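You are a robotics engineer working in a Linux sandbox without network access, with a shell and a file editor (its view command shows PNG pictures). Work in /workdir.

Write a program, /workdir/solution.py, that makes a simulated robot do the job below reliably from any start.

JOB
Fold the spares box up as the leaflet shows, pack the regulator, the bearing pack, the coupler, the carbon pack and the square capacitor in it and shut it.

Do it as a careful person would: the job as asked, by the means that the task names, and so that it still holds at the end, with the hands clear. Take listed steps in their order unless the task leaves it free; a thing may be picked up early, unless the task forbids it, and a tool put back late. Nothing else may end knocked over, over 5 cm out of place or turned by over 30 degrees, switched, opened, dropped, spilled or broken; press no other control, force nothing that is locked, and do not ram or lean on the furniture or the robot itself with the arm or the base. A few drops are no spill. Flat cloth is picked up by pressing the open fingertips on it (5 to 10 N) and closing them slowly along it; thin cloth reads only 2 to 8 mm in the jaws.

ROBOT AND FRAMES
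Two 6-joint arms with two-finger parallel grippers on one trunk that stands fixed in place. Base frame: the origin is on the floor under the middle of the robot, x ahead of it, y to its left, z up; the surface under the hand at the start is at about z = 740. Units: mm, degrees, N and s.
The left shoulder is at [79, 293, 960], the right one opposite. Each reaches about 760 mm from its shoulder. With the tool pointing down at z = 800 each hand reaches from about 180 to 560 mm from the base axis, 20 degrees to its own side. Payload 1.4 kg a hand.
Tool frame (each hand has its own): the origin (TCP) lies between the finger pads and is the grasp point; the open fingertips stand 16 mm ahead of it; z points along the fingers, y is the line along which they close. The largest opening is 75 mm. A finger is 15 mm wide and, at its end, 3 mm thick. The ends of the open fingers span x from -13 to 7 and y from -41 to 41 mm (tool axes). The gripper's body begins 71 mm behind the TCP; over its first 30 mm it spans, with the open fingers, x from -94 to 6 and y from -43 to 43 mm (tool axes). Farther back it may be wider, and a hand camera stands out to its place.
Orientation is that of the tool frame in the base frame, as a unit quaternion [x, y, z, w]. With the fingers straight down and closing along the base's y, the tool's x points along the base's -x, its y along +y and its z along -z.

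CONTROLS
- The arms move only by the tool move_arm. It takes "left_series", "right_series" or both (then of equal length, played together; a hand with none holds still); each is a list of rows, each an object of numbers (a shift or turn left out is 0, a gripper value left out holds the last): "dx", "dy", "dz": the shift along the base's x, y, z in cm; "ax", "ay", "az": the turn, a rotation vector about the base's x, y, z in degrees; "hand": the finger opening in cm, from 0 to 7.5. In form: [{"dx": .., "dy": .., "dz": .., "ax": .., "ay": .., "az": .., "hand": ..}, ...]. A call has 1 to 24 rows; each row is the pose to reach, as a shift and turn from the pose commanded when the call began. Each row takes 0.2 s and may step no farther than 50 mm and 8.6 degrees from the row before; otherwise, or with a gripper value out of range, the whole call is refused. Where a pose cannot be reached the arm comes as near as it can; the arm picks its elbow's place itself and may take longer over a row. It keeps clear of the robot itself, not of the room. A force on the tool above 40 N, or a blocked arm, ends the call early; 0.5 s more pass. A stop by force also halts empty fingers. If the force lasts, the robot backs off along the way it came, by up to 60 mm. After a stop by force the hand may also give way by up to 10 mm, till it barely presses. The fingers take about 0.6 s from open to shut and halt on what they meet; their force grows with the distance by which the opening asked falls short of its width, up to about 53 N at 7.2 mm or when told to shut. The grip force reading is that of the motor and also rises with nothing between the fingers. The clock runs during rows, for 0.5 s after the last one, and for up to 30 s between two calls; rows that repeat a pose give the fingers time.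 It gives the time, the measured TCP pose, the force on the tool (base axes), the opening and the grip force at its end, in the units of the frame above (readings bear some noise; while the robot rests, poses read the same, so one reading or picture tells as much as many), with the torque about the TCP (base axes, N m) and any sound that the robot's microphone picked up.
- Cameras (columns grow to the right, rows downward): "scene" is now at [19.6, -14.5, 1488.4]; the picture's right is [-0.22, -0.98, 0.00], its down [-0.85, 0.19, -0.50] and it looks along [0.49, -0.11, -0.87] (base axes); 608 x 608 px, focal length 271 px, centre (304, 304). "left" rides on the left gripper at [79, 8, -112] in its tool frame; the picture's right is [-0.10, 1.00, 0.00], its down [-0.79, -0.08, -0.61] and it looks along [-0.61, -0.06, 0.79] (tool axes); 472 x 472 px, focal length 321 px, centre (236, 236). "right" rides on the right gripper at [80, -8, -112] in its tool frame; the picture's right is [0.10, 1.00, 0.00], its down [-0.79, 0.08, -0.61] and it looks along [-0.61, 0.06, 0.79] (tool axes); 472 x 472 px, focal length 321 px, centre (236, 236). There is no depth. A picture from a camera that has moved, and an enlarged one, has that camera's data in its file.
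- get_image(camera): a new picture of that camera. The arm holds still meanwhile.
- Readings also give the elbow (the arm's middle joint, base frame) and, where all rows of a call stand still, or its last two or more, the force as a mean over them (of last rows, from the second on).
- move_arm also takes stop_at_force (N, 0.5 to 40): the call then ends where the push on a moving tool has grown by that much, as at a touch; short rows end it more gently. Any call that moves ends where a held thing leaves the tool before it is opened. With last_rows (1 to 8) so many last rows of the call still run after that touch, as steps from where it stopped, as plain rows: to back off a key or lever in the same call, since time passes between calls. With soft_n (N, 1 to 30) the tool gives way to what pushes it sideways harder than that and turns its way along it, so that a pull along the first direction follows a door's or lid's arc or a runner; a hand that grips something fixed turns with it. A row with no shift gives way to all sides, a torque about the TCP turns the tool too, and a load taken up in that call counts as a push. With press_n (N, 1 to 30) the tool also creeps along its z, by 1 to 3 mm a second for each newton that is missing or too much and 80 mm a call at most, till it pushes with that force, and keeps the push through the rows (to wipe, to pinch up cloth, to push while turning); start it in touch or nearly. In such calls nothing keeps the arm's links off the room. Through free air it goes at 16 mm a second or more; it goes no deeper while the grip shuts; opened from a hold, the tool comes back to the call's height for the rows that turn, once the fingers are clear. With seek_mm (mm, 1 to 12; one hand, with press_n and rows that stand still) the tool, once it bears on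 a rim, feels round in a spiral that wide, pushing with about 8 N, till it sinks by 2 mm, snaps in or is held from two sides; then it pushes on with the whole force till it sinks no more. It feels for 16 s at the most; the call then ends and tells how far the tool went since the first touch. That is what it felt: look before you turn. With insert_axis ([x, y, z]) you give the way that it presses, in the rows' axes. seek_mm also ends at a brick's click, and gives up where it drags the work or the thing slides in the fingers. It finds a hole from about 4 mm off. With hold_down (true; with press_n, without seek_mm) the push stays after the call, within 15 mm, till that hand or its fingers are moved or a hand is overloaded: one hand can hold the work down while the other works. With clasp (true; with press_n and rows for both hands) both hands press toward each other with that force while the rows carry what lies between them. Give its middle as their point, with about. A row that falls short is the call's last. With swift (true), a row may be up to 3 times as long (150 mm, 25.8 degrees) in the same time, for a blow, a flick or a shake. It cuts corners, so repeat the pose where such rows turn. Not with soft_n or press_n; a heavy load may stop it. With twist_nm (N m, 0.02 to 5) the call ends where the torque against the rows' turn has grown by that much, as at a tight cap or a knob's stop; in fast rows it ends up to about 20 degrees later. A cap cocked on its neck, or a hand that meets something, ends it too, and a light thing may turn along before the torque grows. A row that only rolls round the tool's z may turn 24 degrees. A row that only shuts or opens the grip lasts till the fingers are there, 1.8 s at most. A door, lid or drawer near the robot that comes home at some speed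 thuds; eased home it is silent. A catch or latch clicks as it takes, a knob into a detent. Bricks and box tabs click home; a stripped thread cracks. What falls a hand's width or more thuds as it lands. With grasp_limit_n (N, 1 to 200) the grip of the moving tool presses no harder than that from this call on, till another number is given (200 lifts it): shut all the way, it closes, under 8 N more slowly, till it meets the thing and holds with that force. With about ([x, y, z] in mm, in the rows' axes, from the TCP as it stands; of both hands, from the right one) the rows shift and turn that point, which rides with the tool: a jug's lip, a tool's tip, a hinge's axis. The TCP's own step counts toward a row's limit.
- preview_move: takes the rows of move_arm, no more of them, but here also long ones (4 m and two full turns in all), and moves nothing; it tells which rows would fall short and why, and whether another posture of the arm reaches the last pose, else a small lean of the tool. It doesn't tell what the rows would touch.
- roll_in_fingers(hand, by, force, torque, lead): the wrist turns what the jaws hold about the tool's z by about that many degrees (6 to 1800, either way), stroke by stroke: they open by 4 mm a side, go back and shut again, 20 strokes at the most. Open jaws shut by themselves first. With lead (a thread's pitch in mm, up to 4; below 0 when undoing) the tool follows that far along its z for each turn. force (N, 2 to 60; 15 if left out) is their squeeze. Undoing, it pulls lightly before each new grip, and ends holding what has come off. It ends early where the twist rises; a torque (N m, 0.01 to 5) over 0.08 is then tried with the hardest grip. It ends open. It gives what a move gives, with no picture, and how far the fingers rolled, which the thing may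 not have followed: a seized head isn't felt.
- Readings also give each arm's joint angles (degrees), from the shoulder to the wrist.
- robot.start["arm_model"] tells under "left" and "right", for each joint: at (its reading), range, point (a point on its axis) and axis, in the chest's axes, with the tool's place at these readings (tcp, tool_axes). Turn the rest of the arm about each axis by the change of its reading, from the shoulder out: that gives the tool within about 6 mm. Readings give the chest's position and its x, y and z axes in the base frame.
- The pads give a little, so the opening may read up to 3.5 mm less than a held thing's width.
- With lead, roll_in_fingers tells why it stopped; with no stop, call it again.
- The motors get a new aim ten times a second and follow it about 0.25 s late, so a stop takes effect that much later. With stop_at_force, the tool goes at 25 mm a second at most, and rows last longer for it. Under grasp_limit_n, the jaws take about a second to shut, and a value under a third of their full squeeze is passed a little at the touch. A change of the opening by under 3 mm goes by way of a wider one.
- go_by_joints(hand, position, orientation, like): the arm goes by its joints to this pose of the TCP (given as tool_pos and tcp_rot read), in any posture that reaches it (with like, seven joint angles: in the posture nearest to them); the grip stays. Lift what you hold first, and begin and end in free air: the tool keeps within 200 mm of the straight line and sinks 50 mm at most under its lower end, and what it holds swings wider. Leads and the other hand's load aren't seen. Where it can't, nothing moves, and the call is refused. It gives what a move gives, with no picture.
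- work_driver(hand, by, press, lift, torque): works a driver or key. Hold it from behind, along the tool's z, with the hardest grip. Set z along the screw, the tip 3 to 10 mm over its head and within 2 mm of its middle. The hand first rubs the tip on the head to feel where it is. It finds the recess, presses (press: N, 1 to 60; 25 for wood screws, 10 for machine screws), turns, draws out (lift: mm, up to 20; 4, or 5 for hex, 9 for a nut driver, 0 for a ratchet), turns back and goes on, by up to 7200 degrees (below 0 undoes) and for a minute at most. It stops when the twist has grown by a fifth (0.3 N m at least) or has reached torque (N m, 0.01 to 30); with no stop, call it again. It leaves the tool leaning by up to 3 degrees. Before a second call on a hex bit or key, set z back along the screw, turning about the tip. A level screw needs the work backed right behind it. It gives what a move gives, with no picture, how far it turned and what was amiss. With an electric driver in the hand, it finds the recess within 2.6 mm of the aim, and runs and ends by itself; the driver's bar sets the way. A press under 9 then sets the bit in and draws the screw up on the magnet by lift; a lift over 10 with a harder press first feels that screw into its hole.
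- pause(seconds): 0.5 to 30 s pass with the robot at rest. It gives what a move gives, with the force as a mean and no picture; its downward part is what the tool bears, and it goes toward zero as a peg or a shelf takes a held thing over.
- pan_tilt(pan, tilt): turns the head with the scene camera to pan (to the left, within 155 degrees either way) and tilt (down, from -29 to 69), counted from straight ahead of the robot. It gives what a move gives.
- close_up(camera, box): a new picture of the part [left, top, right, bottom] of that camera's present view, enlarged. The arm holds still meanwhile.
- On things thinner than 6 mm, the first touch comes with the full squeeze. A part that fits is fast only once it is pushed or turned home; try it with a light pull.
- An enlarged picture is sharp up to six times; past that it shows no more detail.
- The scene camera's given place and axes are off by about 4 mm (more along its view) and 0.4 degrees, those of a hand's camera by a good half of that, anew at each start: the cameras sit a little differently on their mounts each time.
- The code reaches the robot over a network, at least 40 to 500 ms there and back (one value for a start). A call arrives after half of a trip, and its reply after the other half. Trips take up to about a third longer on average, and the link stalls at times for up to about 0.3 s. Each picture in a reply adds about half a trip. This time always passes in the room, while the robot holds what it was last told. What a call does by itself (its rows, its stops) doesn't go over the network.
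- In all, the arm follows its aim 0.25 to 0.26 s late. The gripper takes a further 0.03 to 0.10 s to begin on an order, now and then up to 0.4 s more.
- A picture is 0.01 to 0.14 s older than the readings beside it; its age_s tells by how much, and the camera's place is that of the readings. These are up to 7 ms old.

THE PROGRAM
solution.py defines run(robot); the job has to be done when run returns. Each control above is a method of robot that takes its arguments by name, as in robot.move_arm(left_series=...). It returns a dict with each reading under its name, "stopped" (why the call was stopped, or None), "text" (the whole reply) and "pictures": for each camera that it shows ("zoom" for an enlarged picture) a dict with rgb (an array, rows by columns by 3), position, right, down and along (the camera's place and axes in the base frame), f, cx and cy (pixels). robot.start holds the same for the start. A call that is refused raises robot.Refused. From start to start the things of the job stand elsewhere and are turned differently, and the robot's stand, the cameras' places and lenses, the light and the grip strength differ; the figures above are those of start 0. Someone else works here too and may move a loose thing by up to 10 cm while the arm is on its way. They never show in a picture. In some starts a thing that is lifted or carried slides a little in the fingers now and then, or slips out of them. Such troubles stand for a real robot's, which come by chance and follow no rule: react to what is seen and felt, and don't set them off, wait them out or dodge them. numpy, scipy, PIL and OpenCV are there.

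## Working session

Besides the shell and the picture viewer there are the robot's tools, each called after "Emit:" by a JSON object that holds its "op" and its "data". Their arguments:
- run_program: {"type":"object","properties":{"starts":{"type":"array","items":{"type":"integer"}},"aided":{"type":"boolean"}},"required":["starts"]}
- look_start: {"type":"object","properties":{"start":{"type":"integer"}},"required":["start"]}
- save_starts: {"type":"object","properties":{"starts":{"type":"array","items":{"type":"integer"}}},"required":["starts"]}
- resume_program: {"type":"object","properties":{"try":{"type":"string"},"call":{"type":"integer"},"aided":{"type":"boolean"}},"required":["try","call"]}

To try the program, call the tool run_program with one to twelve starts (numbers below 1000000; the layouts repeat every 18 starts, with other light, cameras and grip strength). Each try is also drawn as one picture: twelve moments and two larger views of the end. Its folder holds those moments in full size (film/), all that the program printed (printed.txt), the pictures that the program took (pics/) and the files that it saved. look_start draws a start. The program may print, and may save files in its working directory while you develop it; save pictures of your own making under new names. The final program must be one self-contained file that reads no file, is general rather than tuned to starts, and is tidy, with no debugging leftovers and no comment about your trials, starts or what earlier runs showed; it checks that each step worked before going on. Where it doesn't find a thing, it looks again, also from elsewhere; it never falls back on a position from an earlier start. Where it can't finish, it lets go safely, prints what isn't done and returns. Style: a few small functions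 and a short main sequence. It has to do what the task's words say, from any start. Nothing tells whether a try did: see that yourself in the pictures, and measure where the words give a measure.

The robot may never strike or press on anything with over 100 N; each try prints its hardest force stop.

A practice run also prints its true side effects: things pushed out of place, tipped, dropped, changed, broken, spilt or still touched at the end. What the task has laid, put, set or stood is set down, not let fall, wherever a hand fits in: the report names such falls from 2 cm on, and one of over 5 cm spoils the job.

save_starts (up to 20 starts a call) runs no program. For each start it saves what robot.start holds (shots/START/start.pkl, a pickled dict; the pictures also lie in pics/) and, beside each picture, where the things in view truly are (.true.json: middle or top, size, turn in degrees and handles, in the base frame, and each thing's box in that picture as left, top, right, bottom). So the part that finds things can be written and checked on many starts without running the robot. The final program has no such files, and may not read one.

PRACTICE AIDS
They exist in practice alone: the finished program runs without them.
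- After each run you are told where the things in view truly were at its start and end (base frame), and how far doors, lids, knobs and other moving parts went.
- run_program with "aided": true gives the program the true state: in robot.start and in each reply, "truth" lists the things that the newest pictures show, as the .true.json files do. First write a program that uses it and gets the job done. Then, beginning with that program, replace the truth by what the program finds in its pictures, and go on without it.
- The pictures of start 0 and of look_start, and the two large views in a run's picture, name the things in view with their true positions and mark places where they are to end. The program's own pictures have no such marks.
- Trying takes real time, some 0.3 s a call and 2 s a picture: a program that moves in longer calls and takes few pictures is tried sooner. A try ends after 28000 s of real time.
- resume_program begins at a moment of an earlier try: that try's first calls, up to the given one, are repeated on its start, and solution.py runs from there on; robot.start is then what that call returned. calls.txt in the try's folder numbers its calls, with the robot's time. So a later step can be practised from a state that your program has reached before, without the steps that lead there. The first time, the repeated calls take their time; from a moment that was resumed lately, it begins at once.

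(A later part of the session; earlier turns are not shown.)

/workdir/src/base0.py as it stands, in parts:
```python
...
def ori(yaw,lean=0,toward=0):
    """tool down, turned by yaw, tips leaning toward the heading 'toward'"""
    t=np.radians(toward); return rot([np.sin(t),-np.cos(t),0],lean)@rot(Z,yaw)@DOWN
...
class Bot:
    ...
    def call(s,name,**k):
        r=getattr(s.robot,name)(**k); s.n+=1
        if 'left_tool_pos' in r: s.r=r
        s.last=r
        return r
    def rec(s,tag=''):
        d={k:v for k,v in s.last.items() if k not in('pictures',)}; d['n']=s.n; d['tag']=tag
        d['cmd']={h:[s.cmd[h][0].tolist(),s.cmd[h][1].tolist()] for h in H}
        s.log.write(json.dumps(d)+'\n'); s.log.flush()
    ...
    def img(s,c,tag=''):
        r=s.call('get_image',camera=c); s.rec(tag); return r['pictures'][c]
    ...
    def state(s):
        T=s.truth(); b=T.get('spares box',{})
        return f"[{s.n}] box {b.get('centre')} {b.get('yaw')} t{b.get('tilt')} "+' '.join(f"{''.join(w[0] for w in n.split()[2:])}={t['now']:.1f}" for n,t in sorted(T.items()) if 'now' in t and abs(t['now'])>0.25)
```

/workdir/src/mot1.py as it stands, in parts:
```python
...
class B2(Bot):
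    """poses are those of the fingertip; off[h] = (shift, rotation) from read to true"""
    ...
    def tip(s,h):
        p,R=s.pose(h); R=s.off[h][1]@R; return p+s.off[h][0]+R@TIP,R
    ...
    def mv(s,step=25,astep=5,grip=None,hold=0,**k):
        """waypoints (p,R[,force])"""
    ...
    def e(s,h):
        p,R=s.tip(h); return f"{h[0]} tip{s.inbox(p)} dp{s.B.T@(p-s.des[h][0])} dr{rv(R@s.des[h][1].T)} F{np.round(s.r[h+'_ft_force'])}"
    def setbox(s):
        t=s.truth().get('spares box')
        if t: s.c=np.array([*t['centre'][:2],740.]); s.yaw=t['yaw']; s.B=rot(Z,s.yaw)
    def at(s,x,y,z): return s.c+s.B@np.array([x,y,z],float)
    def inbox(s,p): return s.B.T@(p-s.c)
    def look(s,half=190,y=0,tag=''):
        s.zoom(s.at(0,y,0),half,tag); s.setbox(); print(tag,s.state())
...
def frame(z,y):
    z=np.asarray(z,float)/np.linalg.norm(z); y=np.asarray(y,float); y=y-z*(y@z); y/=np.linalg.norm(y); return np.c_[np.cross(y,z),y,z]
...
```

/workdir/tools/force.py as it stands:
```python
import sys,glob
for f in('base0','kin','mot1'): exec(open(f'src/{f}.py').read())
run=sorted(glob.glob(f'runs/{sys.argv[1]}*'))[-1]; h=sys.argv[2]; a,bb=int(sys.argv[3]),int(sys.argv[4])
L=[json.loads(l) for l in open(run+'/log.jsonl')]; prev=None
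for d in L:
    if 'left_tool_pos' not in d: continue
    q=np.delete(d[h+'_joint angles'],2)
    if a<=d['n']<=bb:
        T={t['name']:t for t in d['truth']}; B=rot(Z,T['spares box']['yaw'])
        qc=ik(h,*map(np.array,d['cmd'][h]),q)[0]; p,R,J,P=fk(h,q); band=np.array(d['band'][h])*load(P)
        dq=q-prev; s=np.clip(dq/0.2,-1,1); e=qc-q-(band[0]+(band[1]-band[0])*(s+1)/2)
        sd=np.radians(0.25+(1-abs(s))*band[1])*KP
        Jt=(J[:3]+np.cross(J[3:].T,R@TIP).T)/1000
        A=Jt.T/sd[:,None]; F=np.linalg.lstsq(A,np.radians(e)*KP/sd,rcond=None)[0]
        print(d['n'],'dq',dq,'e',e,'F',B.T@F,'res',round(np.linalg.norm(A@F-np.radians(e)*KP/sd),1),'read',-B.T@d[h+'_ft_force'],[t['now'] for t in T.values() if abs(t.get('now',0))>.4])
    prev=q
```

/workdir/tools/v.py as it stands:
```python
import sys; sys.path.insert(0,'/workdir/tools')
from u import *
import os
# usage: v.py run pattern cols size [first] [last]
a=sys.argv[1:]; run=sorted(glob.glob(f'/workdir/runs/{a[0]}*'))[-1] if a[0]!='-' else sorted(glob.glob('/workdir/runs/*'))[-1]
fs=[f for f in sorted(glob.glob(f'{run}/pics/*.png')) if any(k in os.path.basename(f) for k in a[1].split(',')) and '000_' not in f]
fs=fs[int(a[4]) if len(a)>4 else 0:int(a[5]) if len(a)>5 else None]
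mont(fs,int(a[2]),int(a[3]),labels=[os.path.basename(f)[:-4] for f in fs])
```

View /workdir/view/a.png

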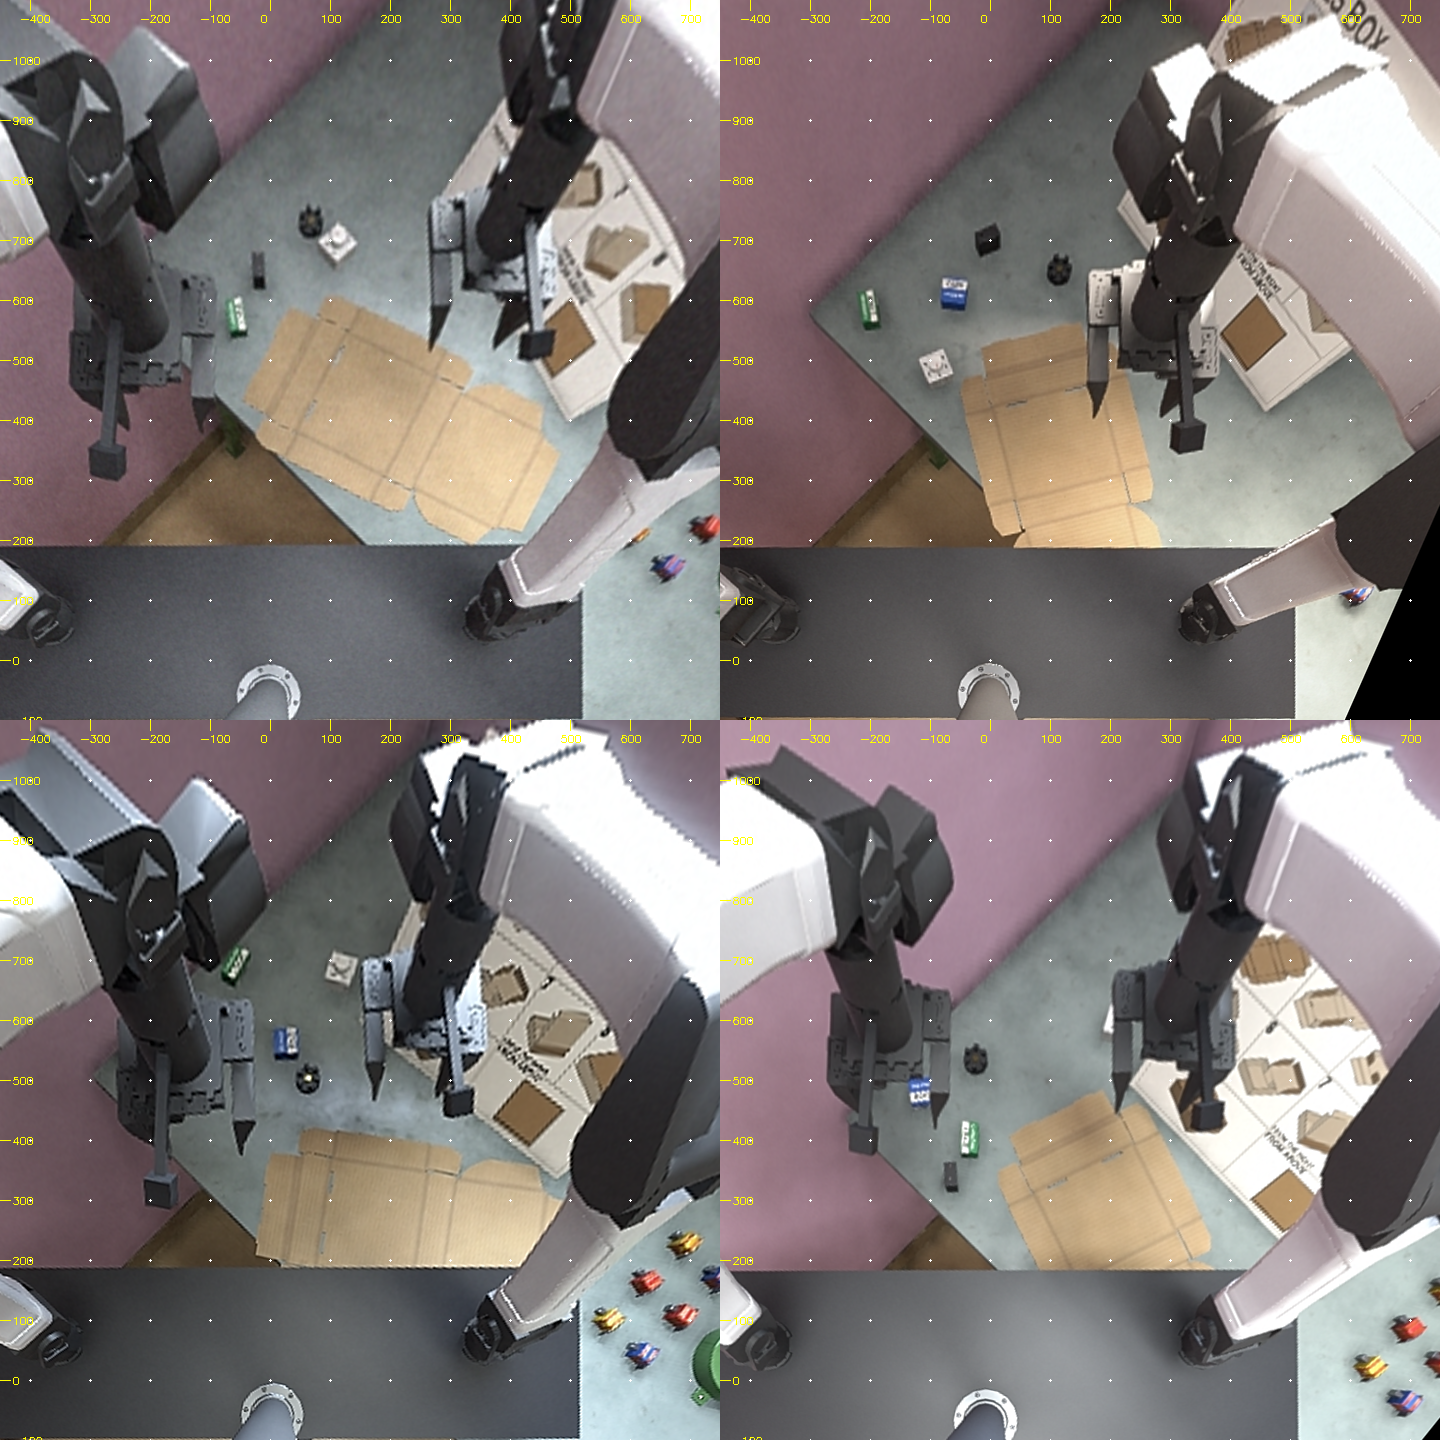

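```bash
cd /workdir; cat > src/e3.py <<'E'
def run(robot):
    b=B2(robot,('007_start12',11)); b.setbox()
    RR=ori(0,20,45)
    def RL(l): l=np.radians(l); return b.B@frame([-np.sin(l),0,-np.cos(l)],[-1,0,0])
    b.mv(right=(b.at(-25,10,20),RR),left=(b.at(200,-60,50),RL(20)))
    b.mv(right=[(b.at(-25,10,3),RR),(b.at(-25,10,3),RR,[0,0,-4])],step=6); print(b.e('right'))
    b.mv(right=(b.at(-25,10,3)+[-15,70,0],RR,[0,1,-4]),step=6); print(b.e('right'),b.state()); b.setbox()
    b.des['right']=b.tip('right'); b.mv(right=(*b.des['right'],[0,0,-20])); print(b.e('right'))
    g=75; R=RL(38); o=R[:,1]*g/2; y=-55
    P=lambda:(b.inbox(b.tip('left')[0]-b.tip('left')[1][:,1]*g/2),)
    b.mv(left=(b.at(150,y,20)+o,R),grip=g); b.look()
    b.mv(left=[(b.at(148,y,-5)+o,R),(b.at(128,y,-22)+o,R)],step=6); print(*P()); b.img('left')
    for x,z in ((122,-15),(120,-8),(118,0),(116,6),(114,12),(110,18),(104,22),(96,26),(88,30),(78,32)):
        b.mv(left=(b.at(x,y,z)+o,R,b.B@[-2,0,2]),step=4); print(x,z,*P(),b.state())
        if x in (114,96,78): b.img('left')
    b.mv(left=(b.at(130,y,55)+o,R),step=4); b.img('left')
    b.look()
    for i in range(2): b.call('pause',seconds=3); b.rec(); print(b.state())
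E
cat src/base0.py src/kin.py src/mot1.py src/e3.py > solution.py
```

```text
(no output)
```

Emit:
{"op": "resume_program", "data": {"try": "007_start12", "call": 11, "aided": true}}

```text
start 12: the program crashed; ended at 47 s after 33 calls; force stops 0; side effects: spares box is still touched; spares box right side is still touched; picture: runs/011_start12/film.png
truly, at the start (base frame, mm): spares box middle [421.0, -156.0, 741.0], turned 153.0 degrees; regulator middle [669.0, -109.0, 756.0], turned -48.0 degrees; spares box inside top [420.0, -157.0, 743.0], turned 153.0 degrees; bearing pack middle [592.0, 174.0, 749.0], turned 11.0 degrees; coupler middle [712.0, -67.0, 750.0], turned 134.0 degrees; carbon pack middle [556.0, 54.0, 750.0], turned 9.0 degrees; square capacitor middle [629.0, 18.0, 757.0], turned -178.0 degrees; spares box back wall middle [373.0, -250.0, 741.0], turned to -0.0 degrees (shut 90.0, open 0.0); spares box left back ear middle [476.0, -302.0, 741.0], turned to 0.0 degrees (shut 90.0, open 0.0); spares box lid middle [327.0, -339.0, 741.0], turned to 0.0 degrees (shut 90.0, open 0.0); spares box right back ear middle [270.0, -197.0, 741.0], turned to 0.0 degrees (shut 90.0, open 0.0); spares box left side middle [524.0, -209.0, 741.0], turned to 0.0 degrees (shut 90.0, open 0.0); spares box right side middle [318.0, -103.0, 741.0], turned to 0.0 degrees (shut 90.0, open 0.0); spares box left lid wing middle [419.0, -390.0, 741.0], turned to 0.0 degrees (shut 90.0, open 0.0); spares box right lid wing middle [232.0, -294.0, 741.0], turned to 0.0 degrees (shut 90.0, open 0.0); spares box front wall middle [469.0, -62.0, 741.0], turned to -0.0 degrees (shut 90.0, open 0.0)
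truly, at the end (base frame, mm): spares box middle [419.0, -110.0, 741.0], turned 154.0 degrees; regulator middle [669.0, -109.0, 756.0], turned -48.0 degrees; spares box inside top [418.0, -111.0, 743.0], turned 154.0 degrees; bearing pack middle [592.0, 174.0, 749.0], turned 11.0 degrees; coupler middle [712.0, -67.0, 750.0], turned 134.0 degrees; carbon pack middle [557.0, 57.0, 750.0], turned 5.0 degrees; square capacitor middle [629.0, 18.0, 757.0], turned -178.0 degrees; spares box right side middle [320.0, -62.0, 756.0], turned to 38.0 degrees (shut 90.0, open 0.0); spares box right front ear middle [366.0, 35.0, 756.0], turned to 0.0 degrees (shut 90.0, open 0.0); spares box left side middle [523.0, -160.0, 742.0], turned to 0.1 degrees (shut 90.0, open 0.0); spares box back wall middle [373.0, -205.0, 741.0], turned to 0.1 degrees (shut 90.0, open 0.0); spares box front wall middle [465.0, -14.0, 742.0], turned to 0.0 degrees (shut 90.0, open 0.0); spares box wall top middle [477.0, 10.0, 742.0], turned to -0.0 degrees (shut 90.0, open 0.0); spares box left back ear middle [477.0, -255.0, 742.0], turned to 0.1 degrees (shut 90.0, open 0.0); spares box left front ear middle [570.0, -63.0, 742.0], turned to -0.0 degrees (shut 90.0, open 0.0); spares box inner wall middle [489.0, 35.0, 742.0], turned to -0.0 degrees (shut 90.0, open 0.0)
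truly, parts that move: spares box back wall turns from 90 (shut) to 0 (open) degrees: -0 at the start, -0 to 0.1 on the way, 0.1 at the end; spares box left back ear turns from 90 (shut) to 0 (open) degrees: 0 at the start, 0 to 0.1 on the way, 0.1 at the end; spares box lid turns from 90 (shut) to 0 (open) degrees: 0 at the start, 0 to 0 on the way, 0 at the end; spares box right back ear turns from 90 (shut) to 0 (open) degrees: 0 at the start, 0 to 0.2 on the way, 0.2 at the end; spares box left side turns from 90 (shut) to 0 (open) degrees: 0 at the start, 0 to 0.1 on the way, 0.1 at the end; spares box right side turns from 90 (shut) to 0 (open) degrees: 0 at the start, 0 to 38 on the way, 38 at the end; spares box left lid wing turns from 90 (shut) to 0 (open) degrees: 0 at the start, 0 to 0 on the way, 0 at the end; spares box right lid wing turns from 90 (shut) to 0 (open) degrees: 0 at the start, 0 to 0 on the way, 0 at the end
r tip[-24.9   8.5   6. ] dp[ 0.1 -1.5  3. ] dr[ 0.6  0.1 -0.3] F[ 0. -0. 11.]
r tip[  5.1 -43.    6.7] dp[-15.    2.5   3.7] dr[-1.9 -2.4 -1.1] F[-6. -5.  9.] [17] box [418.0, -110.0, 741.0] 155.0 t0 
r tip[-18.7  -0.1   4.1] dp[-0.1  2.6 -2.7] dr[-0.9  0.4 -0.3] F[-4. -3. 23.]
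 [22] box [418.0, -110.0, 741.0] 155.0 t0 
[126.1 -52.8 -20.8]
122 -15 [119.  -51.4 -13.6] [27] box [418.0, -110.0, 741.0] 155.0 t0 rs=3.2
120 -8 [118.7 -51.7  -8.7] [29] box [418.0, -110.0, 741.0] 155.0 t0 rs=9.1
118 0 [119. -53.  -4.] [31] box [418.0, -110.0, 741.0] 155.0 t0 rs=13.3
116 6 [118.9 -54.    0.2] [33] box [418.0, -110.0, 741.0] 155.0 t0 rs=17.1
114 12 [117.7 -54.6   5.4] [35] box [418.0, -110.0, 741.0] 155.0 t0 rs=23.1
110 18 [116.4 -54.5   9.1] [38] box [419.0, -110.0, 741.0] 155.0 t0 rs=27.9
104 22 [114.4 -54.9  12.3] [40] box [419.0, -110.0, 741.0] 155.0 t0 rs=32.5
96 26 [111.8 -56.2  15.1] [42] box [419.0, -110.0, 741.0] 154.0 t0 rs=37.9
PREVIEW left hand would fall short: row 1 (row 1: the arm would meet the other arm; short by 7.0 mm and 1.0 degrees; another posture of the arm reaches the last pose)
Traceback (most recent call last):
  File "solution.py", line 185, in run
    b.mv(left=(b.at(x,y,z)+o,R,b.B@[-2,0,2]),step=4); print(x,z,*P(),b.state())
    ~~~~^^^^^^^^^^^^^^^^^^^^^^^^^^^^^^^^^^^^^^^^^^^^
  File "solution.py", line 146, in mv
    return s.go(step=49,astep=8.5,grip=grip,hold=hold,**out,**k)
           ~~~~^^^^^^^^^^^^^^^^^^^^^^^^^^^^^^^^^^^^^^^^^^^^^^^^^
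  File "solution.py", line 50, in go
    if 'short' in pv['text'] and 'no row' not in pv['text'].lower(): print('PREVIEW',pv['text'][:400]); raise Short()
                                                                                                        ^^^^^^^^^^^^^
<run_path>.Short
```

```bash
cd /workdir; python3 tools/v.py - _ 6 300 -6; python3 tools/force.py 011 left 25 60
```

```text
27 dq [-0.4 -0.6 -1.5  1.8 -0.2 -0.5] e [-0.4 -0.9 -0.6 -2.6  1.7 -0.6] F [-1.5 -0.3  2.2] res 0.9 read [-4.7 -0.2  8.2] [3.2]
29 dq [-0.2 -1.  -0.2  1.2 -0.2 -0.1] e [-0.4 -1.1 -0.8 -2.4  2.4 -1.2] F [-0.8 -0.7  3.4] res 0.9 read [-3.4  0.   9.5] [9.1]
31 dq [ 0.  -0.8 -0.6  2.2  0.   0. ] e [-0.9 -1.5 -0.7 -2.9  2.5 -2. ] F [-0.7 -1.3  5.1] res 1.5 read [-3.5 -0.8 11. ] [13.3]
33 dq [-0.2 -0.7 -0.5  1.7  0.   0. ] e [-0.5 -1.7 -0.7 -3.2  2.5 -2.1] F [-0.8 -1.2  5.5] res 1.7 read [-3.5 -0.2 12.3] [17.1]
35 dq [-0.2 -0.7 -0.5  1.4  0.  -0.1] e [-0.5 -1.9 -0.7 -3.3  2.3 -1.6] F [-0.5 -1.2  6. ] res 1.9 read [-4.1 -0.5 10.9] [23.1]
38 dq [-0.4 -0.6 -0.8  1.7 -1.  -0.3] e [-0.5 -1.8 -1.  -3.5  2.6 -1. ] F [-0.6 -0.2  5.2] res 1.9 read [-3.5 -0.2 11.2] [27.9]
40 dq [-0.2 -0.2 -0.9  1.4  0.  -0.3] e [-0.8 -1.3 -1.5 -3.7  2.1 -1.2] F [-2.4 -1.4  3.9] res 2.0 read [-6.1 -0.6  8.1] [32.5]
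42 dq [-0.6  0.1 -1.9  2.9 -0.7 -0.2] e [-0.8 -1.3 -1.6 -5.2  2.9 -1.5] F [-4.5 -0.8  2. ] res 1.7 read [-12.    2.2   1.9] [37.9]
```

View /workdir/view/a.png

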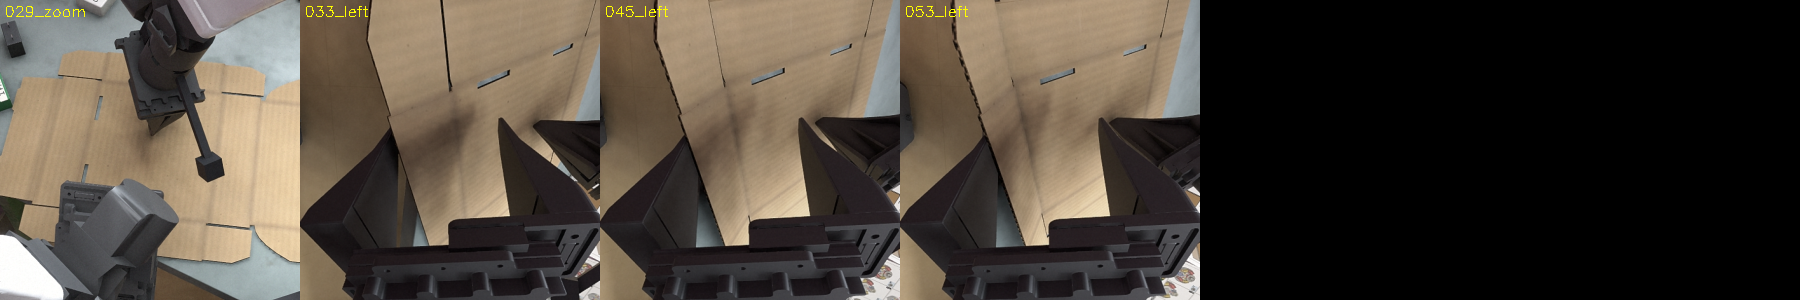

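```bash
cd /workdir; cat > src/e3.py <<'E'
def run(robot):
    b=B2(robot,('011_start12',42)); b.setbox()
    def RL(l): l=np.radians(l); return b.B@frame([-np.sin(l),0,-np.cos(l)],[-1,0,0])
    g=75; R=RL(38); o=R[:,1]*g/2; y=-55
    b.mv(left=[(b.at(118,y,8)+o,R),(b.at(140,y,-5)+o,R),(b.at(165,y,5)+o,R)],step=4); print('released',b.state())
    b.call('pause',seconds=3); b.rec(); print(b.state())
    RR=ori(-10,15,70)
    b.mv(right=[(b.tip('right')[0]+[0,0,20],RR),(b.at(-70,30,20),RR)],grip=0)
    b.mv(right=[(b.at(-70,30,3),RR),(b.at(-70,30,3),RR,[0,0,-22])],step=6); print(b.e('right'))
    b.mv(left=(b.at(160,y,0),R),grip=0,hold=3)
    def pt(a,r=34):
        t=np.radians(a); return (b.at(91.5+r*np.cos(t)+6*np.sin(t),y,5+r*np.sin(t)-6*np.cos(t)),R,b.B@[-4*np.sin(t),0,4*np.cos(t)])
    b.mv(left=(b.at(128,y,3),R),step=5); print(b.e('left'),b.state())
    a0=20
    for top in (60,90,120,150):
        for a in range(a0,top+1,10):
            b.mv(left=pt(a,28 if a<70 else 36),step=4)
            if a%30==0: print(a,b.e('left'),b.state())
        b.img('left')
        b.mv(left=[pt(a,36)[:2] for a in range(top,top-60,-10)],step=5); print('released',b.state()); a0=top-40
        b.call('pause',seconds=3); b.rec(); print(b.state())
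    b.call('pause',seconds=20); b.rec(); print(b.state())
E
cat src/base0.py src/kin.py src/mot1.py src/e3.py > solution.py
```

```text
(no output)
```

Emit:
{"op": "resume_program", "data": {"try": "011_start12", "call": 42, "aided": true}}

```text
start 12: the program crashed; ended at 63 s after 8 calls; force stops 0; side effects: spares box is still touched; picture: runs/012_start12/film.png
truly, at the start (base frame, mm): spares box middle [421.0, -156.0, 741.0], turned 153.0 degrees; regulator middle [669.0, -109.0, 756.0], turned -48.0 degrees; spares box inside top [420.0, -157.0, 743.0], turned 153.0 degrees; bearing pack middle [592.0, 174.0, 749.0], turned 11.0 degrees; coupler middle [712.0, -67.0, 750.0], turned 134.0 degrees; carbon pack middle [556.0, 54.0, 750.0], turned 9.0 degrees; square capacitor middle [629.0, 18.0, 757.0], turned -178.0 degrees; spares box back wall middle [373.0, -250.0, 741.0], turned to -0.0 degrees (shut 90.0, open 0.0); spares box left back ear middle [476.0, -302.0, 741.0], turned to 0.0 degrees (shut 90.0, open 0.0); spares box lid middle [327.0, -339.0, 741.0], turned to 0.0 degrees (shut 90.0, open 0.0); spares box right back ear middle [270.0, -197.0, 741.0], turned to 0.0 degrees (shut 90.0, open 0.0); spares box left side middle [524.0, -209.0, 741.0], turned to 0.0 degrees (shut 90.0, open 0.0); spares box right side middle [318.0, -103.0, 741.0], turned to 0.0 degrees (shut 90.0, open 0.0); spares box left lid wing middle [419.0, -390.0, 741.0], turned to 0.0 degrees (shut 90.0, open 0.0); spares box right lid wing middle [232.0, -294.0, 741.0], turned to 0.0 degrees (shut 90.0, open 0.0); spares box front wall middle [469.0, -62.0, 741.0], turned to -0.0 degrees (shut 90.0, open 0.0)
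truly, at the end (base frame, mm): spares box middle [418.0, -110.0, 741.0], turned 154.0 degrees; regulator middle [669.0, -109.0, 756.0], turned -48.0 degrees; spares box inside top [417.0, -112.0, 743.0], turned 154.0 degrees; bearing pack middle [592.0, 174.0, 749.0], turned 11.0 degrees; coupler middle [712.0, -67.0, 750.0], turned 134.0 degrees; carbon pack middle [557.0, 57.0, 750.0], turned 5.0 degrees; square capacitor middle [629.0, 18.0, 757.0], turned -178.0 degrees; spares box left side middle [522.0, -161.0, 741.0], turned to 0.1 degrees (shut 90.0, open 0.0); spares box right front ear middle [361.0, 36.0, 748.0], turned to 0.0 degrees (shut 90.0, open 0.0); spares box right side middle [315.0, -61.0, 748.0], turned to 16.7 degrees (shut 90.0, open 0.0); spares box left back ear middle [476.0, -255.0, 742.0], turned to 0.1 degrees (shut 90.0, open 0.0); spares box back wall middle [372.0, -206.0, 741.0], turned to 0.1 degrees (shut 90.0, open 0.0); spares box left front ear middle [569.0, -64.0, 742.0], turned to -0.0 degrees (shut 90.0, open 0.0); spares box front wall middle [464.0, -15.0, 742.0], turned to 0.0 degrees (shut 90.0, open 0.0); spares box wall top middle [476.0, 10.0, 742.0], turned to -0.0 degrees (shut 90.0, open 0.0); spares box right back ear middle [269.0, -155.0, 748.0], turned to 0.2 degrees (shut 90.0, open 0.0)
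truly, parts that move: spares box back wall turns from 90 (shut) to 0 (open) degrees: -0 at the start, -0 to 0.1 on the way, 0.1 at the end; spares box left back ear turns from 90 (shut) to 0 (open) degrees: 0 at the start, 0 to 0.1 on the way, 0.1 at the end; spares box lid turns from 90 (shut) to 0 (open) degrees: 0 at the start, 0 to 0 on the way, 0 at the end; spares box right back ear turns from 90 (shut) to 0 (open) degrees: 0 at the start, 0 to 0.2 on the way, 0.2 at the end; spares box left side turns from 90 (shut) to 0 (open) degrees: 0 at the start, 0 to 0.1 on the way, 0.1 at the end; spares box right side turns from 90 (shut) to 0 (open) degrees: 0 at the start, 0 to 37.9 on the way, 16.7 at the end; spares box left lid wing turns from 90 (shut) to 0 (open) degrees: 0 at the start, 0 to 0 on the way, 0 at the end; spares box right lid wing turns from 90 (shut) to 0 (open) degrees: 0 at the start, 0 to 0 on the way, 0 at the end
released [44] box [419.0, -110.0, 741.0] 154.0 t0 rs=16.7
[45] box [419.0, -110.0, 741.0] 154.0 t0 rs=16.7
r tip[-68.9  31.2   2. ] dp[ 1.1  1.2 -1. ] dr[-0.3 -0.3  0.5] F[-2. -2. 26.]
PREVIEW left hand would fall short: row 2, 3, 4, 5 (row 2: the arm would meet the robot's body; short by 6.0 mm and 0.0 degrees; no clear posture reaches the last pose from here; it does with the tool turned by [6.0, 14.0, 0.0] degrees about the base axes)
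Traceback (most recent call last):
  File "solution.py", line 181, in run
    b.mv(left=(b.at(160,y,0),R),grip=0,hold=3)
    ~~~~^^^^^^^^^^^^^^^^^^^^^^^^^^^^^^^^^^^^^^
  File "solution.py", line 146, in mv
    return s.go(step=49,astep=8.5,grip=grip,hold=hold,**out,**k)
           ~~~~^^^^^^^^^^^^^^^^^^^^^^^^^^^^^^^^^^^^^^^^^^^^^^^^^
  File "solution.py", line 50, in go
    if 'short' in pv['text'] and 'no row' not in pv['text'].lower(): print('PREVIEW',pv['text'][:400]); raise Short()
                                                                                                        ^^^^^^^^^^^^^
<run_path>.Short
```

```bash
cd /workdir; python3 tools/v.py - _ 6 300 -4; python3 tools/force.py 012 left 56 160 | sed 's/dq.* F /F /; s/read \[[^]]*\]//'
```

```text
Traceback (most recent call last):
  File "/workdir/tools/v.py", line 8, in <module>
    mont(fs,int(a[2]),int(a[3]),labels=[os.path.basename(f)[:-4] for f in fs])
    ~~~~^^^^^^^^^^^^^^^^^^^^^^^^^^^^^^^^^^^^^^^^^^^^^^^^^^^^^^^^^^^^^^^^^^^^^^
  File "/workdir/tools/u.py", line 31, in mont
    h=max(i.shape[0] for i in ims); w=max(i.shape[1] for i in ims)
ValueError: max() iterable argument is empty
```

View /workdir/view/a.png

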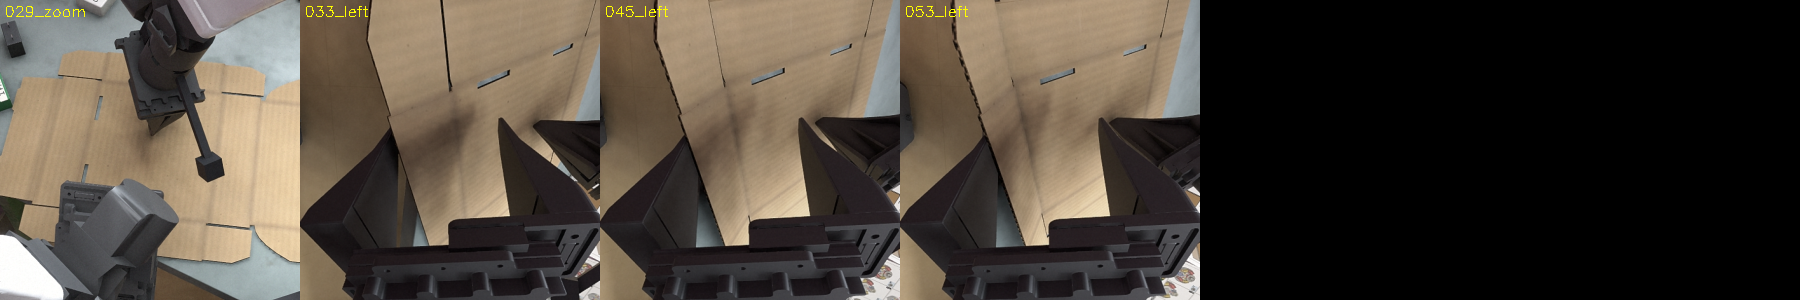

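```bash
cd /workdir; cat > src/e3.py <<'E'
def run(robot):
  try:
    b=B2(robot,('012_start12',49)); b.setbox()
    def RL(l): l=np.radians(l); return b.B@frame([-np.sin(l),0.15,-np.cos(l)],[-1,0,0])
    R=RL(36); y=-60
    b.mv(left=(b.at(125,y,28),R))
    b.mv(left=(b.at(150,y,28),R),grip=0,hold=3)
    b.mv(left=(b.at(150,y,2),R))
    def pt(a,r=34):
        t=np.radians(a); return (b.at(91.5+r*np.cos(t)+6*np.sin(t),y,5+r*np.sin(t)-6*np.cos(t)),R,b.B@[-4*np.sin(t),0,4*np.cos(t)])
    b.mv(left=(b.at(128,y,2),R),step=5); print(b.e('left'),b.state())
    a0=20
    for top in (60,90,120,150):
        for a in range(a0,top+1,10):
            b.mv(left=pt(a,28 if a<70 else 36),step=4)
            if a%30==0: print(a,b.e('left'),b.state())
        b.img('left')
        b.mv(left=[pt(a,40)[:2] for a in range(top,top-60,-10)],step=5); print('released',b.state()); a0=top-40
        b.call('pause',seconds=3); b.rec(); print(b.state())
    b.call('pause',seconds=20); b.rec(); print(b.state())
  except Short: pass
E
cat src/base0.py src/kin.py src/mot1.py src/e3.py > solution.py
```

```text
(no output)
```

Emit:
{"op": "resume_program", "data": {"try": "012_start12", "call": 49, "aided": true}}

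```text
start 12: the program ran to its end; ended at 164 s after 83 calls; force stops 0; side effects: spares box is still touched; picture: runs/013_start12/film.png
truly, at the start (base frame, mm): spares box middle [421.0, -156.0, 741.0], turned 153.0 degrees; regulator middle [669.0, -109.0, 756.0], turned -48.0 degrees; spares box inside top [420.0, -157.0, 743.0], turned 153.0 degrees; bearing pack middle [592.0, 174.0, 749.0], turned 11.0 degrees; coupler middle [712.0, -67.0, 750.0], turned 134.0 degrees; carbon pack middle [556.0, 54.0, 750.0], turned 9.0 degrees; square capacitor middle [629.0, 18.0, 757.0], turned -178.0 degrees; spares box back wall middle [373.0, -250.0, 741.0], turned to -0.0 degrees (shut 90.0, open 0.0); spares box left back ear middle [476.0, -302.0, 741.0], turned to 0.0 degrees (shut 90.0, open 0.0); spares box lid middle [327.0, -339.0, 741.0], turned to 0.0 degrees (shut 90.0, open 0.0); spares box right back ear middle [270.0, -197.0, 741.0], turned to 0.0 degrees (shut 90.0, open 0.0); spares box left side middle [524.0, -209.0, 741.0], turned to 0.0 degrees (shut 90.0, open 0.0); spares box right side middle [318.0, -103.0, 741.0], turned to 0.0 degrees (shut 90.0, open 0.0); spares box left lid wing middle [419.0, -390.0, 741.0], turned to 0.0 degrees (shut 90.0, open 0.0); spares box right lid wing middle [232.0, -294.0, 741.0], turned to 0.0 degrees (shut 90.0, open 0.0); spares box front wall middle [469.0, -62.0, 741.0], turned to -0.0 degrees (shut 90.0, open 0.0)
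truly, at the end (base frame, mm): spares box middle [419.0, -109.0, 741.0], turned 154.0 degrees; regulator middle [669.0, -109.0, 756.0], turned -48.0 degrees; spares box inside top [419.0, -111.0, 743.0], turned 154.0 degrees; bearing pack middle [592.0, 174.0, 749.0], turned 11.0 degrees; coupler middle [712.0, -67.0, 750.0], turned 134.0 degrees; carbon pack middle [557.0, 57.0, 750.0], turned 5.0 degrees; square capacitor middle [629.0, 18.0, 757.0], turned -178.0 degrees; spares box left side middle [523.0, -161.0, 742.0], turned to 0.6 degrees (shut 90.0, open 0.0); spares box right front ear middle [364.0, 38.0, 747.0], turned to -0.0 degrees (shut 90.0, open 0.0); spares box right side middle [316.0, -58.0, 747.0], turned to 12.9 degrees (shut 90.0, open 0.0); spares box left back ear middle [476.0, -255.0, 742.0], turned to 0.3 degrees (shut 90.0, open 0.0); spares box back wall middle [372.0, -204.0, 742.0], turned to 0.3 degrees (shut 90.0, open 0.0); spares box front wall middle [466.0, -15.0, 742.0], turned to 0.0 degrees (shut 90.0, open 0.0); spares box wall top middle [478.0, 10.0, 742.0], turned to -0.0 degrees (shut 90.0, open 0.0); spares box left front ear middle [571.0, -64.0, 742.0], turned to -0.0 degrees (shut 90.0, open 0.0); spares box inner wall middle [490.0, 34.0, 742.0], turned to -0.0 degrees (shut 90.0, open 0.0)
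truly, parts that move: spares box back wall turns from 90 (shut) to 0 (open) degrees: -0 at the start, -0 to 0.3 on the way, 0.3 at the end; spares box left back ear turns from 90 (shut) to 0 (open) degrees: 0 at the start, 0 to 0.3 on the way, 0.3 at the end; spares box lid turns from 90 (shut) to 0 (open) degrees: 0 at the start, 0 to 0 on the way, 0 at the end; spares box right back ear turns from 90 (shut) to 0 (open) degrees: 0 at the start, 0 to 0.2 on the way, 0.2 at the end; spares box left side turns from 90 (shut) to 0 (open) degrees: 0 at the start, 0 to 0.6 on the way, 0.6 at the end; spares box right side turns from 90 (shut) to 0 (open) degrees: 0 at the start, 0 to 37.9 on the way, 12.9 at the end; spares box left lid wing turns from 90 (shut) to 0 (open) degrees: 0 at the start, 0 to 0 on the way, 0 at the end; spares box right lid wing turns from 90 (shut) to 0 (open) degrees: 0 at the start, 0 to 0 on the way, 0 at the end
l tip[132.6 -59.1   0.3] dp[ 4.6  0.9 -1.7] dr[ 0.4  0.9 -0.6] F[-6.  6.  5.] [57] box [418.0, -110.0, 741.0] 154.0 t0 rs=14.5
30 l tip[127.5 -60.5  10.6] dp[ 8.7 -0.5 -3.2] dr[ 1.4  1.  -0.7] F[-8.  4. -7.] [61] box [418.0, -110.0, 741.0] 154.0 t0 rs=25.6
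60 l tip[122.5 -61.4  18.5] dp[11.8 -1.4 -7.7] dr[ 1.8  1.4 -0.6] F[-9.  5. -7.] [67] box [419.0, -110.0, 741.0] 154.0 t0 rs=35.8
released [70] box [419.0, -110.0, 741.0] 154.0 t0 bw=0.3 lbe=0.3 ls=0.6 rs=10.0
[71] box [419.0, -110.0, 741.0] 154.0 t0 bw=0.3 lbe=0.3 ls=0.6 rs=10.0
30 l tip[ 94.9 -50.4  37.7] dp[-23.9   9.6  23.9] dr[-4.3 -4.4 -0.2] F[ 2. -3. -6.] [75] box [419.0, -110.0, 741.0] 154.0 t0 bw=0.3 lbe=0.3 ls=0.6 rs=12.8
60 l tip[ 81.1 -50.9  51.5] dp[-29.6   9.1  25.3] dr[-5.2 -4.9  0.7] F[-3.  1. -4.] [81] box [419.0, -110.0, 741.0] 154.0 t0 bw=0.3 lbe=0.3 ls=0.6 rs=12.8
90 l tip[ 73.  -53.8  61.3] dp[-24.5   6.2  20.3] dr[-3.8 -4.5  0.2] F[-5.  6.  3.] [87] box [419.0, -110.0, 741.0] 154.0 t0 bw=0.3 lbe=0.3 ls=0.6 rs=12.8
released [90] box [419.0, -110.0, 741.0] 154.0 t0 bw=0.3 lbe=0.3 ls=0.6 rs=12.8
[91] box [419.0, -110.0, 741.0] 154.0 t0 bw=0.3 lbe=0.3 ls=0.6 rs=12.8
60 l tip[ 87.2 -51.2  47.9] dp[-23.5   8.8  21.7] dr[-3.8 -4.1 -0.1] F[-2.  2. -1.] [95] box [419.0, -110.0, 741.0] 154.0 t0 bw=0.3 lbe=0.3 ls=0.6 rs=12.8
90 l tip[ 73.1 -53.3  61.4] dp[-24.4   6.7  20.4] dr[-4.5 -4.1  0.7] F[-6.  5.  2.] [101] box [419.0, -110.0, 741.0] 154.0 t0 bw=0.3 lbe=0.3 ls=0.6 rs=12.8
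120 l tip[ 66.6 -58.4  46. ] dp[-12.1   1.6   6.8] dr[-2.  -1.8  0.1] F[-6.  5.  2.] [107] box [419.0, -110.0, 741.0] 154.0 t0 bw=0.3 lbe=0.3 ls=0.6 rs=12.8
released [110] box [419.0, -110.0, 741.0] 154.0 t0 bw=0.3 lbe=0.3 ls=0.6 rs=12.8
[111] box [419.0, -110.0, 741.0] 154.0 t0 bw=0.3 lbe=0.3 ls=0.6 rs=12.8
90 l tip[ 76.9 -57.2  58.2] dp[-20.6   2.8  17.2] dr[-3.2 -3.4  0.7] F[-5.  4.  3.] [115] box [419.0, -110.0, 741.0] 154.0 t0 bw=0.3 lbe=0.3 ls=0.6 rs=12.8
120 l tip[ 67.9 -56.6  45.6] dp[-10.8   3.4   6.4] dr[-1.8 -2.  -0.3] F[-6.  6.  3.] [121] box [419.0, -110.0, 741.0] 154.0 t0 bw=0.3 lbe=0.3 ls=0.6 rs=12.8
150 l tip[ 63.4 -62.8  22.1] dp[ 0.  -2.8 -6.1] dr[0.4 0.2 0.3] F[-5.  5.  2.] [127] box [419.0, -110.0, 741.0] 154.0 t0 bw=0.3 lbe=0.3 ls=0.6 rs=12.8
released [130] box [419.0, -110.0, 741.0] 154.0 t0 bw=0.3 lbe=0.3 ls=0.6 rs=12.8
[131] box [419.0, -109.0, 741.0] 154.0 t0 bw=0.3 lbe=0.3 ls=0.6 rs=12.8
[132] box [419.0, -109.0, 741.0] 154.0 t0 bw=0.3 lbe=0.3 ls=0.6 rs=12.9
```

```bash
cd /workdir; python3 tools/v.py - _ 6 300 -4; python3 tools/force.py 013 left 56 160 | sed 's/dq.* F /F /; s/read \[[^]]*\]//'
```

```text
57 F [-1.6 -0.4 -1.1] res 1.8  [14.5]
59 F [-5.2  0.5 -0.5] res 2.7  [19.7]
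61 F [-5.1  0.4  0.3] res 2.6  [25.6]
63 F [-5.2 -0.2  0.9] res 2.0  [30.7]
65 F [-4.4 -0.2  1.8] res 3.2  [34.5]
67 F [-5.1 -0.6  1.9] res 3.0  [35.8]
70 F [-0.3  0.2 -1.9] res 2.1  [0.6, 10.0]
71 F [-0.3  0.2 -2.6] res 0.8  [0.6, 10.0]
73 F [ 1.8 -0.1  3.7] res 3.1  [0.6, 12.8]
75 F [-0.1 -0.5 -0.6] res 0.8  [0.6, 12.8]
77 F [-0.1  0.9 -0.5] res 0.6  [0.6, 12.8]
79 F [0.6 0.1 0.5] res 0.8  [0.6, 12.8]
81 F [-0.   0.5 -0.2] res 1.3  [0.6, 12.8]
83 F [ 0.4 -0.1  0.2] res 0.7  [0.6, 12.8]
85 F [-0.1 -0.3  0.2] res 1.9  [0.6, 12.8]
87 F [ 0.6 -0.2  0.8] res 0.7  [0.6, 12.8]
90 F [ -7.8  -0.3 -11.4] res 4.5  [0.6, 12.8]
91 F [-0.8 -0.  -1.2] res 1.4  [0.6, 12.8]
93 F [ 0.8 -0.2  0.7] res 0.4  [0.6, 12.8]
95 F [-1.4 -0.2 -1.9] res 1.1  [0.6, 12.8]
97 F [ 0.5 -0.1  0.5] res 1.2  [0.6, 12.8]
99 F [0.8 0.4 0.4] res 0.8  [0.6, 12.8]
101 F [ 0.5 -0.1  0.6] res 0.8  [0.6, 12.8]
103 F [ 0.6 -0.2  0.9] res 2.4  [0.6, 12.8]
105 F [-0.4 -0.4 -0.1] res 0.5  [0.6, 12.8]
107 F [ 0.2 -0.3  0.5] res 0.7  [0.6, 12.8]
110 F [0.7 0.3 0.4] res 3.0  [0.6, 12.8]
111 F [ 5.  -0.6  6.9] res 0.2  [0.6, 12.8]
113 F [ 0.2 -0.2 -0.2] res 1.2  [0.6, 12.8]
115 F [ 0.4 -0.4  0.6] res 1.1  [0.6, 12.8]
117 F [ 0.  -0.2  0.7] res 1.4  [0.6, 12.8]
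119 F [ 0.8 -0.3  1. ] res 2.3  [0.6, 12.8]
121 F [ 0.4 -0.3  0.4] res 1.2  [0.6, 12.8]
123 F [-0.3 -0.3 -0.2] res 1.1  [0.6, 12.8]
125 F [-1.1 -0.1 -0.8] res 1.4  [0.6, 12.8]
127 F [1.2 0.4 0.7] res 1.4  [0.6, 12.8]
130 F [-2.3  0.8 -0.4] res 1.3  [0.6, 12.8]
131 F [ 2.8 -0.3  4.3] res 0.9  [0.6, 12.8]
132 F [-2.   0.3 -1.1] res 2.4  [0.6, 12.9]
```

```bash
cd /workdir
cat > src/e3.py <<'E'
def run(robot):
  try:
    b=B2(robot,('012_start12',49)); b.setbox()
    def RL(l): l=np.radians(l); return b.B@frame([-np.sin(l),0.15,-np.cos(l)],[-1,0,0])
    lean=35; R=RL(lean); y=-60; g=30; o=R[:,1]*g/2; d=15; zt=np.array([-np.sin(np.radians(lean)),-np.cos(np.radians(lean))])
    b.mv(left=(b.at(125,y,28),R))
    b.mv(left=(b.at(150,y,20)+o,R),grip=g,hold=3)
    b.mv(left=(b.at(145,y,3)+o,R))
    def pt(a,f=4):
        t=np.radians(a); e=np.array([np.cos(t),np.sin(t)]); n=np.array([-e[1],e[0]])
        p=48*e+d*zt if a<90-lean else (48-d)*e
        p=p-1.5*n; F=f*n-(1.5*e if a<45 and f else 0)
        return (b.at(87.5+p[0],y,4+p[1])+o,R,b.B@[F[0],0,F[1]])
    b.mv(left=pt(15,0),step=5); print(b.state())
    a0=20
    for top in (60,90,120,150):
        for a in range(a0,top+1,10):
            b.mv(left=pt(a,3.5),step=4)
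            print(a,b.B.T@(b.tip('left')[0]-b.des['left'][0]),b.state()[-20:])
        b.img('left')
        b.mv(left=[pt(a,0) for a in range(top,top-50,-10)],step=5); print('released',b.state()); a0=top-30
        b.call('pause',seconds=3); b.rec(); print(b.state())
    b.call('pause',seconds=20); b.rec(); print(b.state())
  except Short: pass
E
cat src/base0.py src/kin.py src/mot1.py src/e3.py > solution.py
```

```text
(no output)
```

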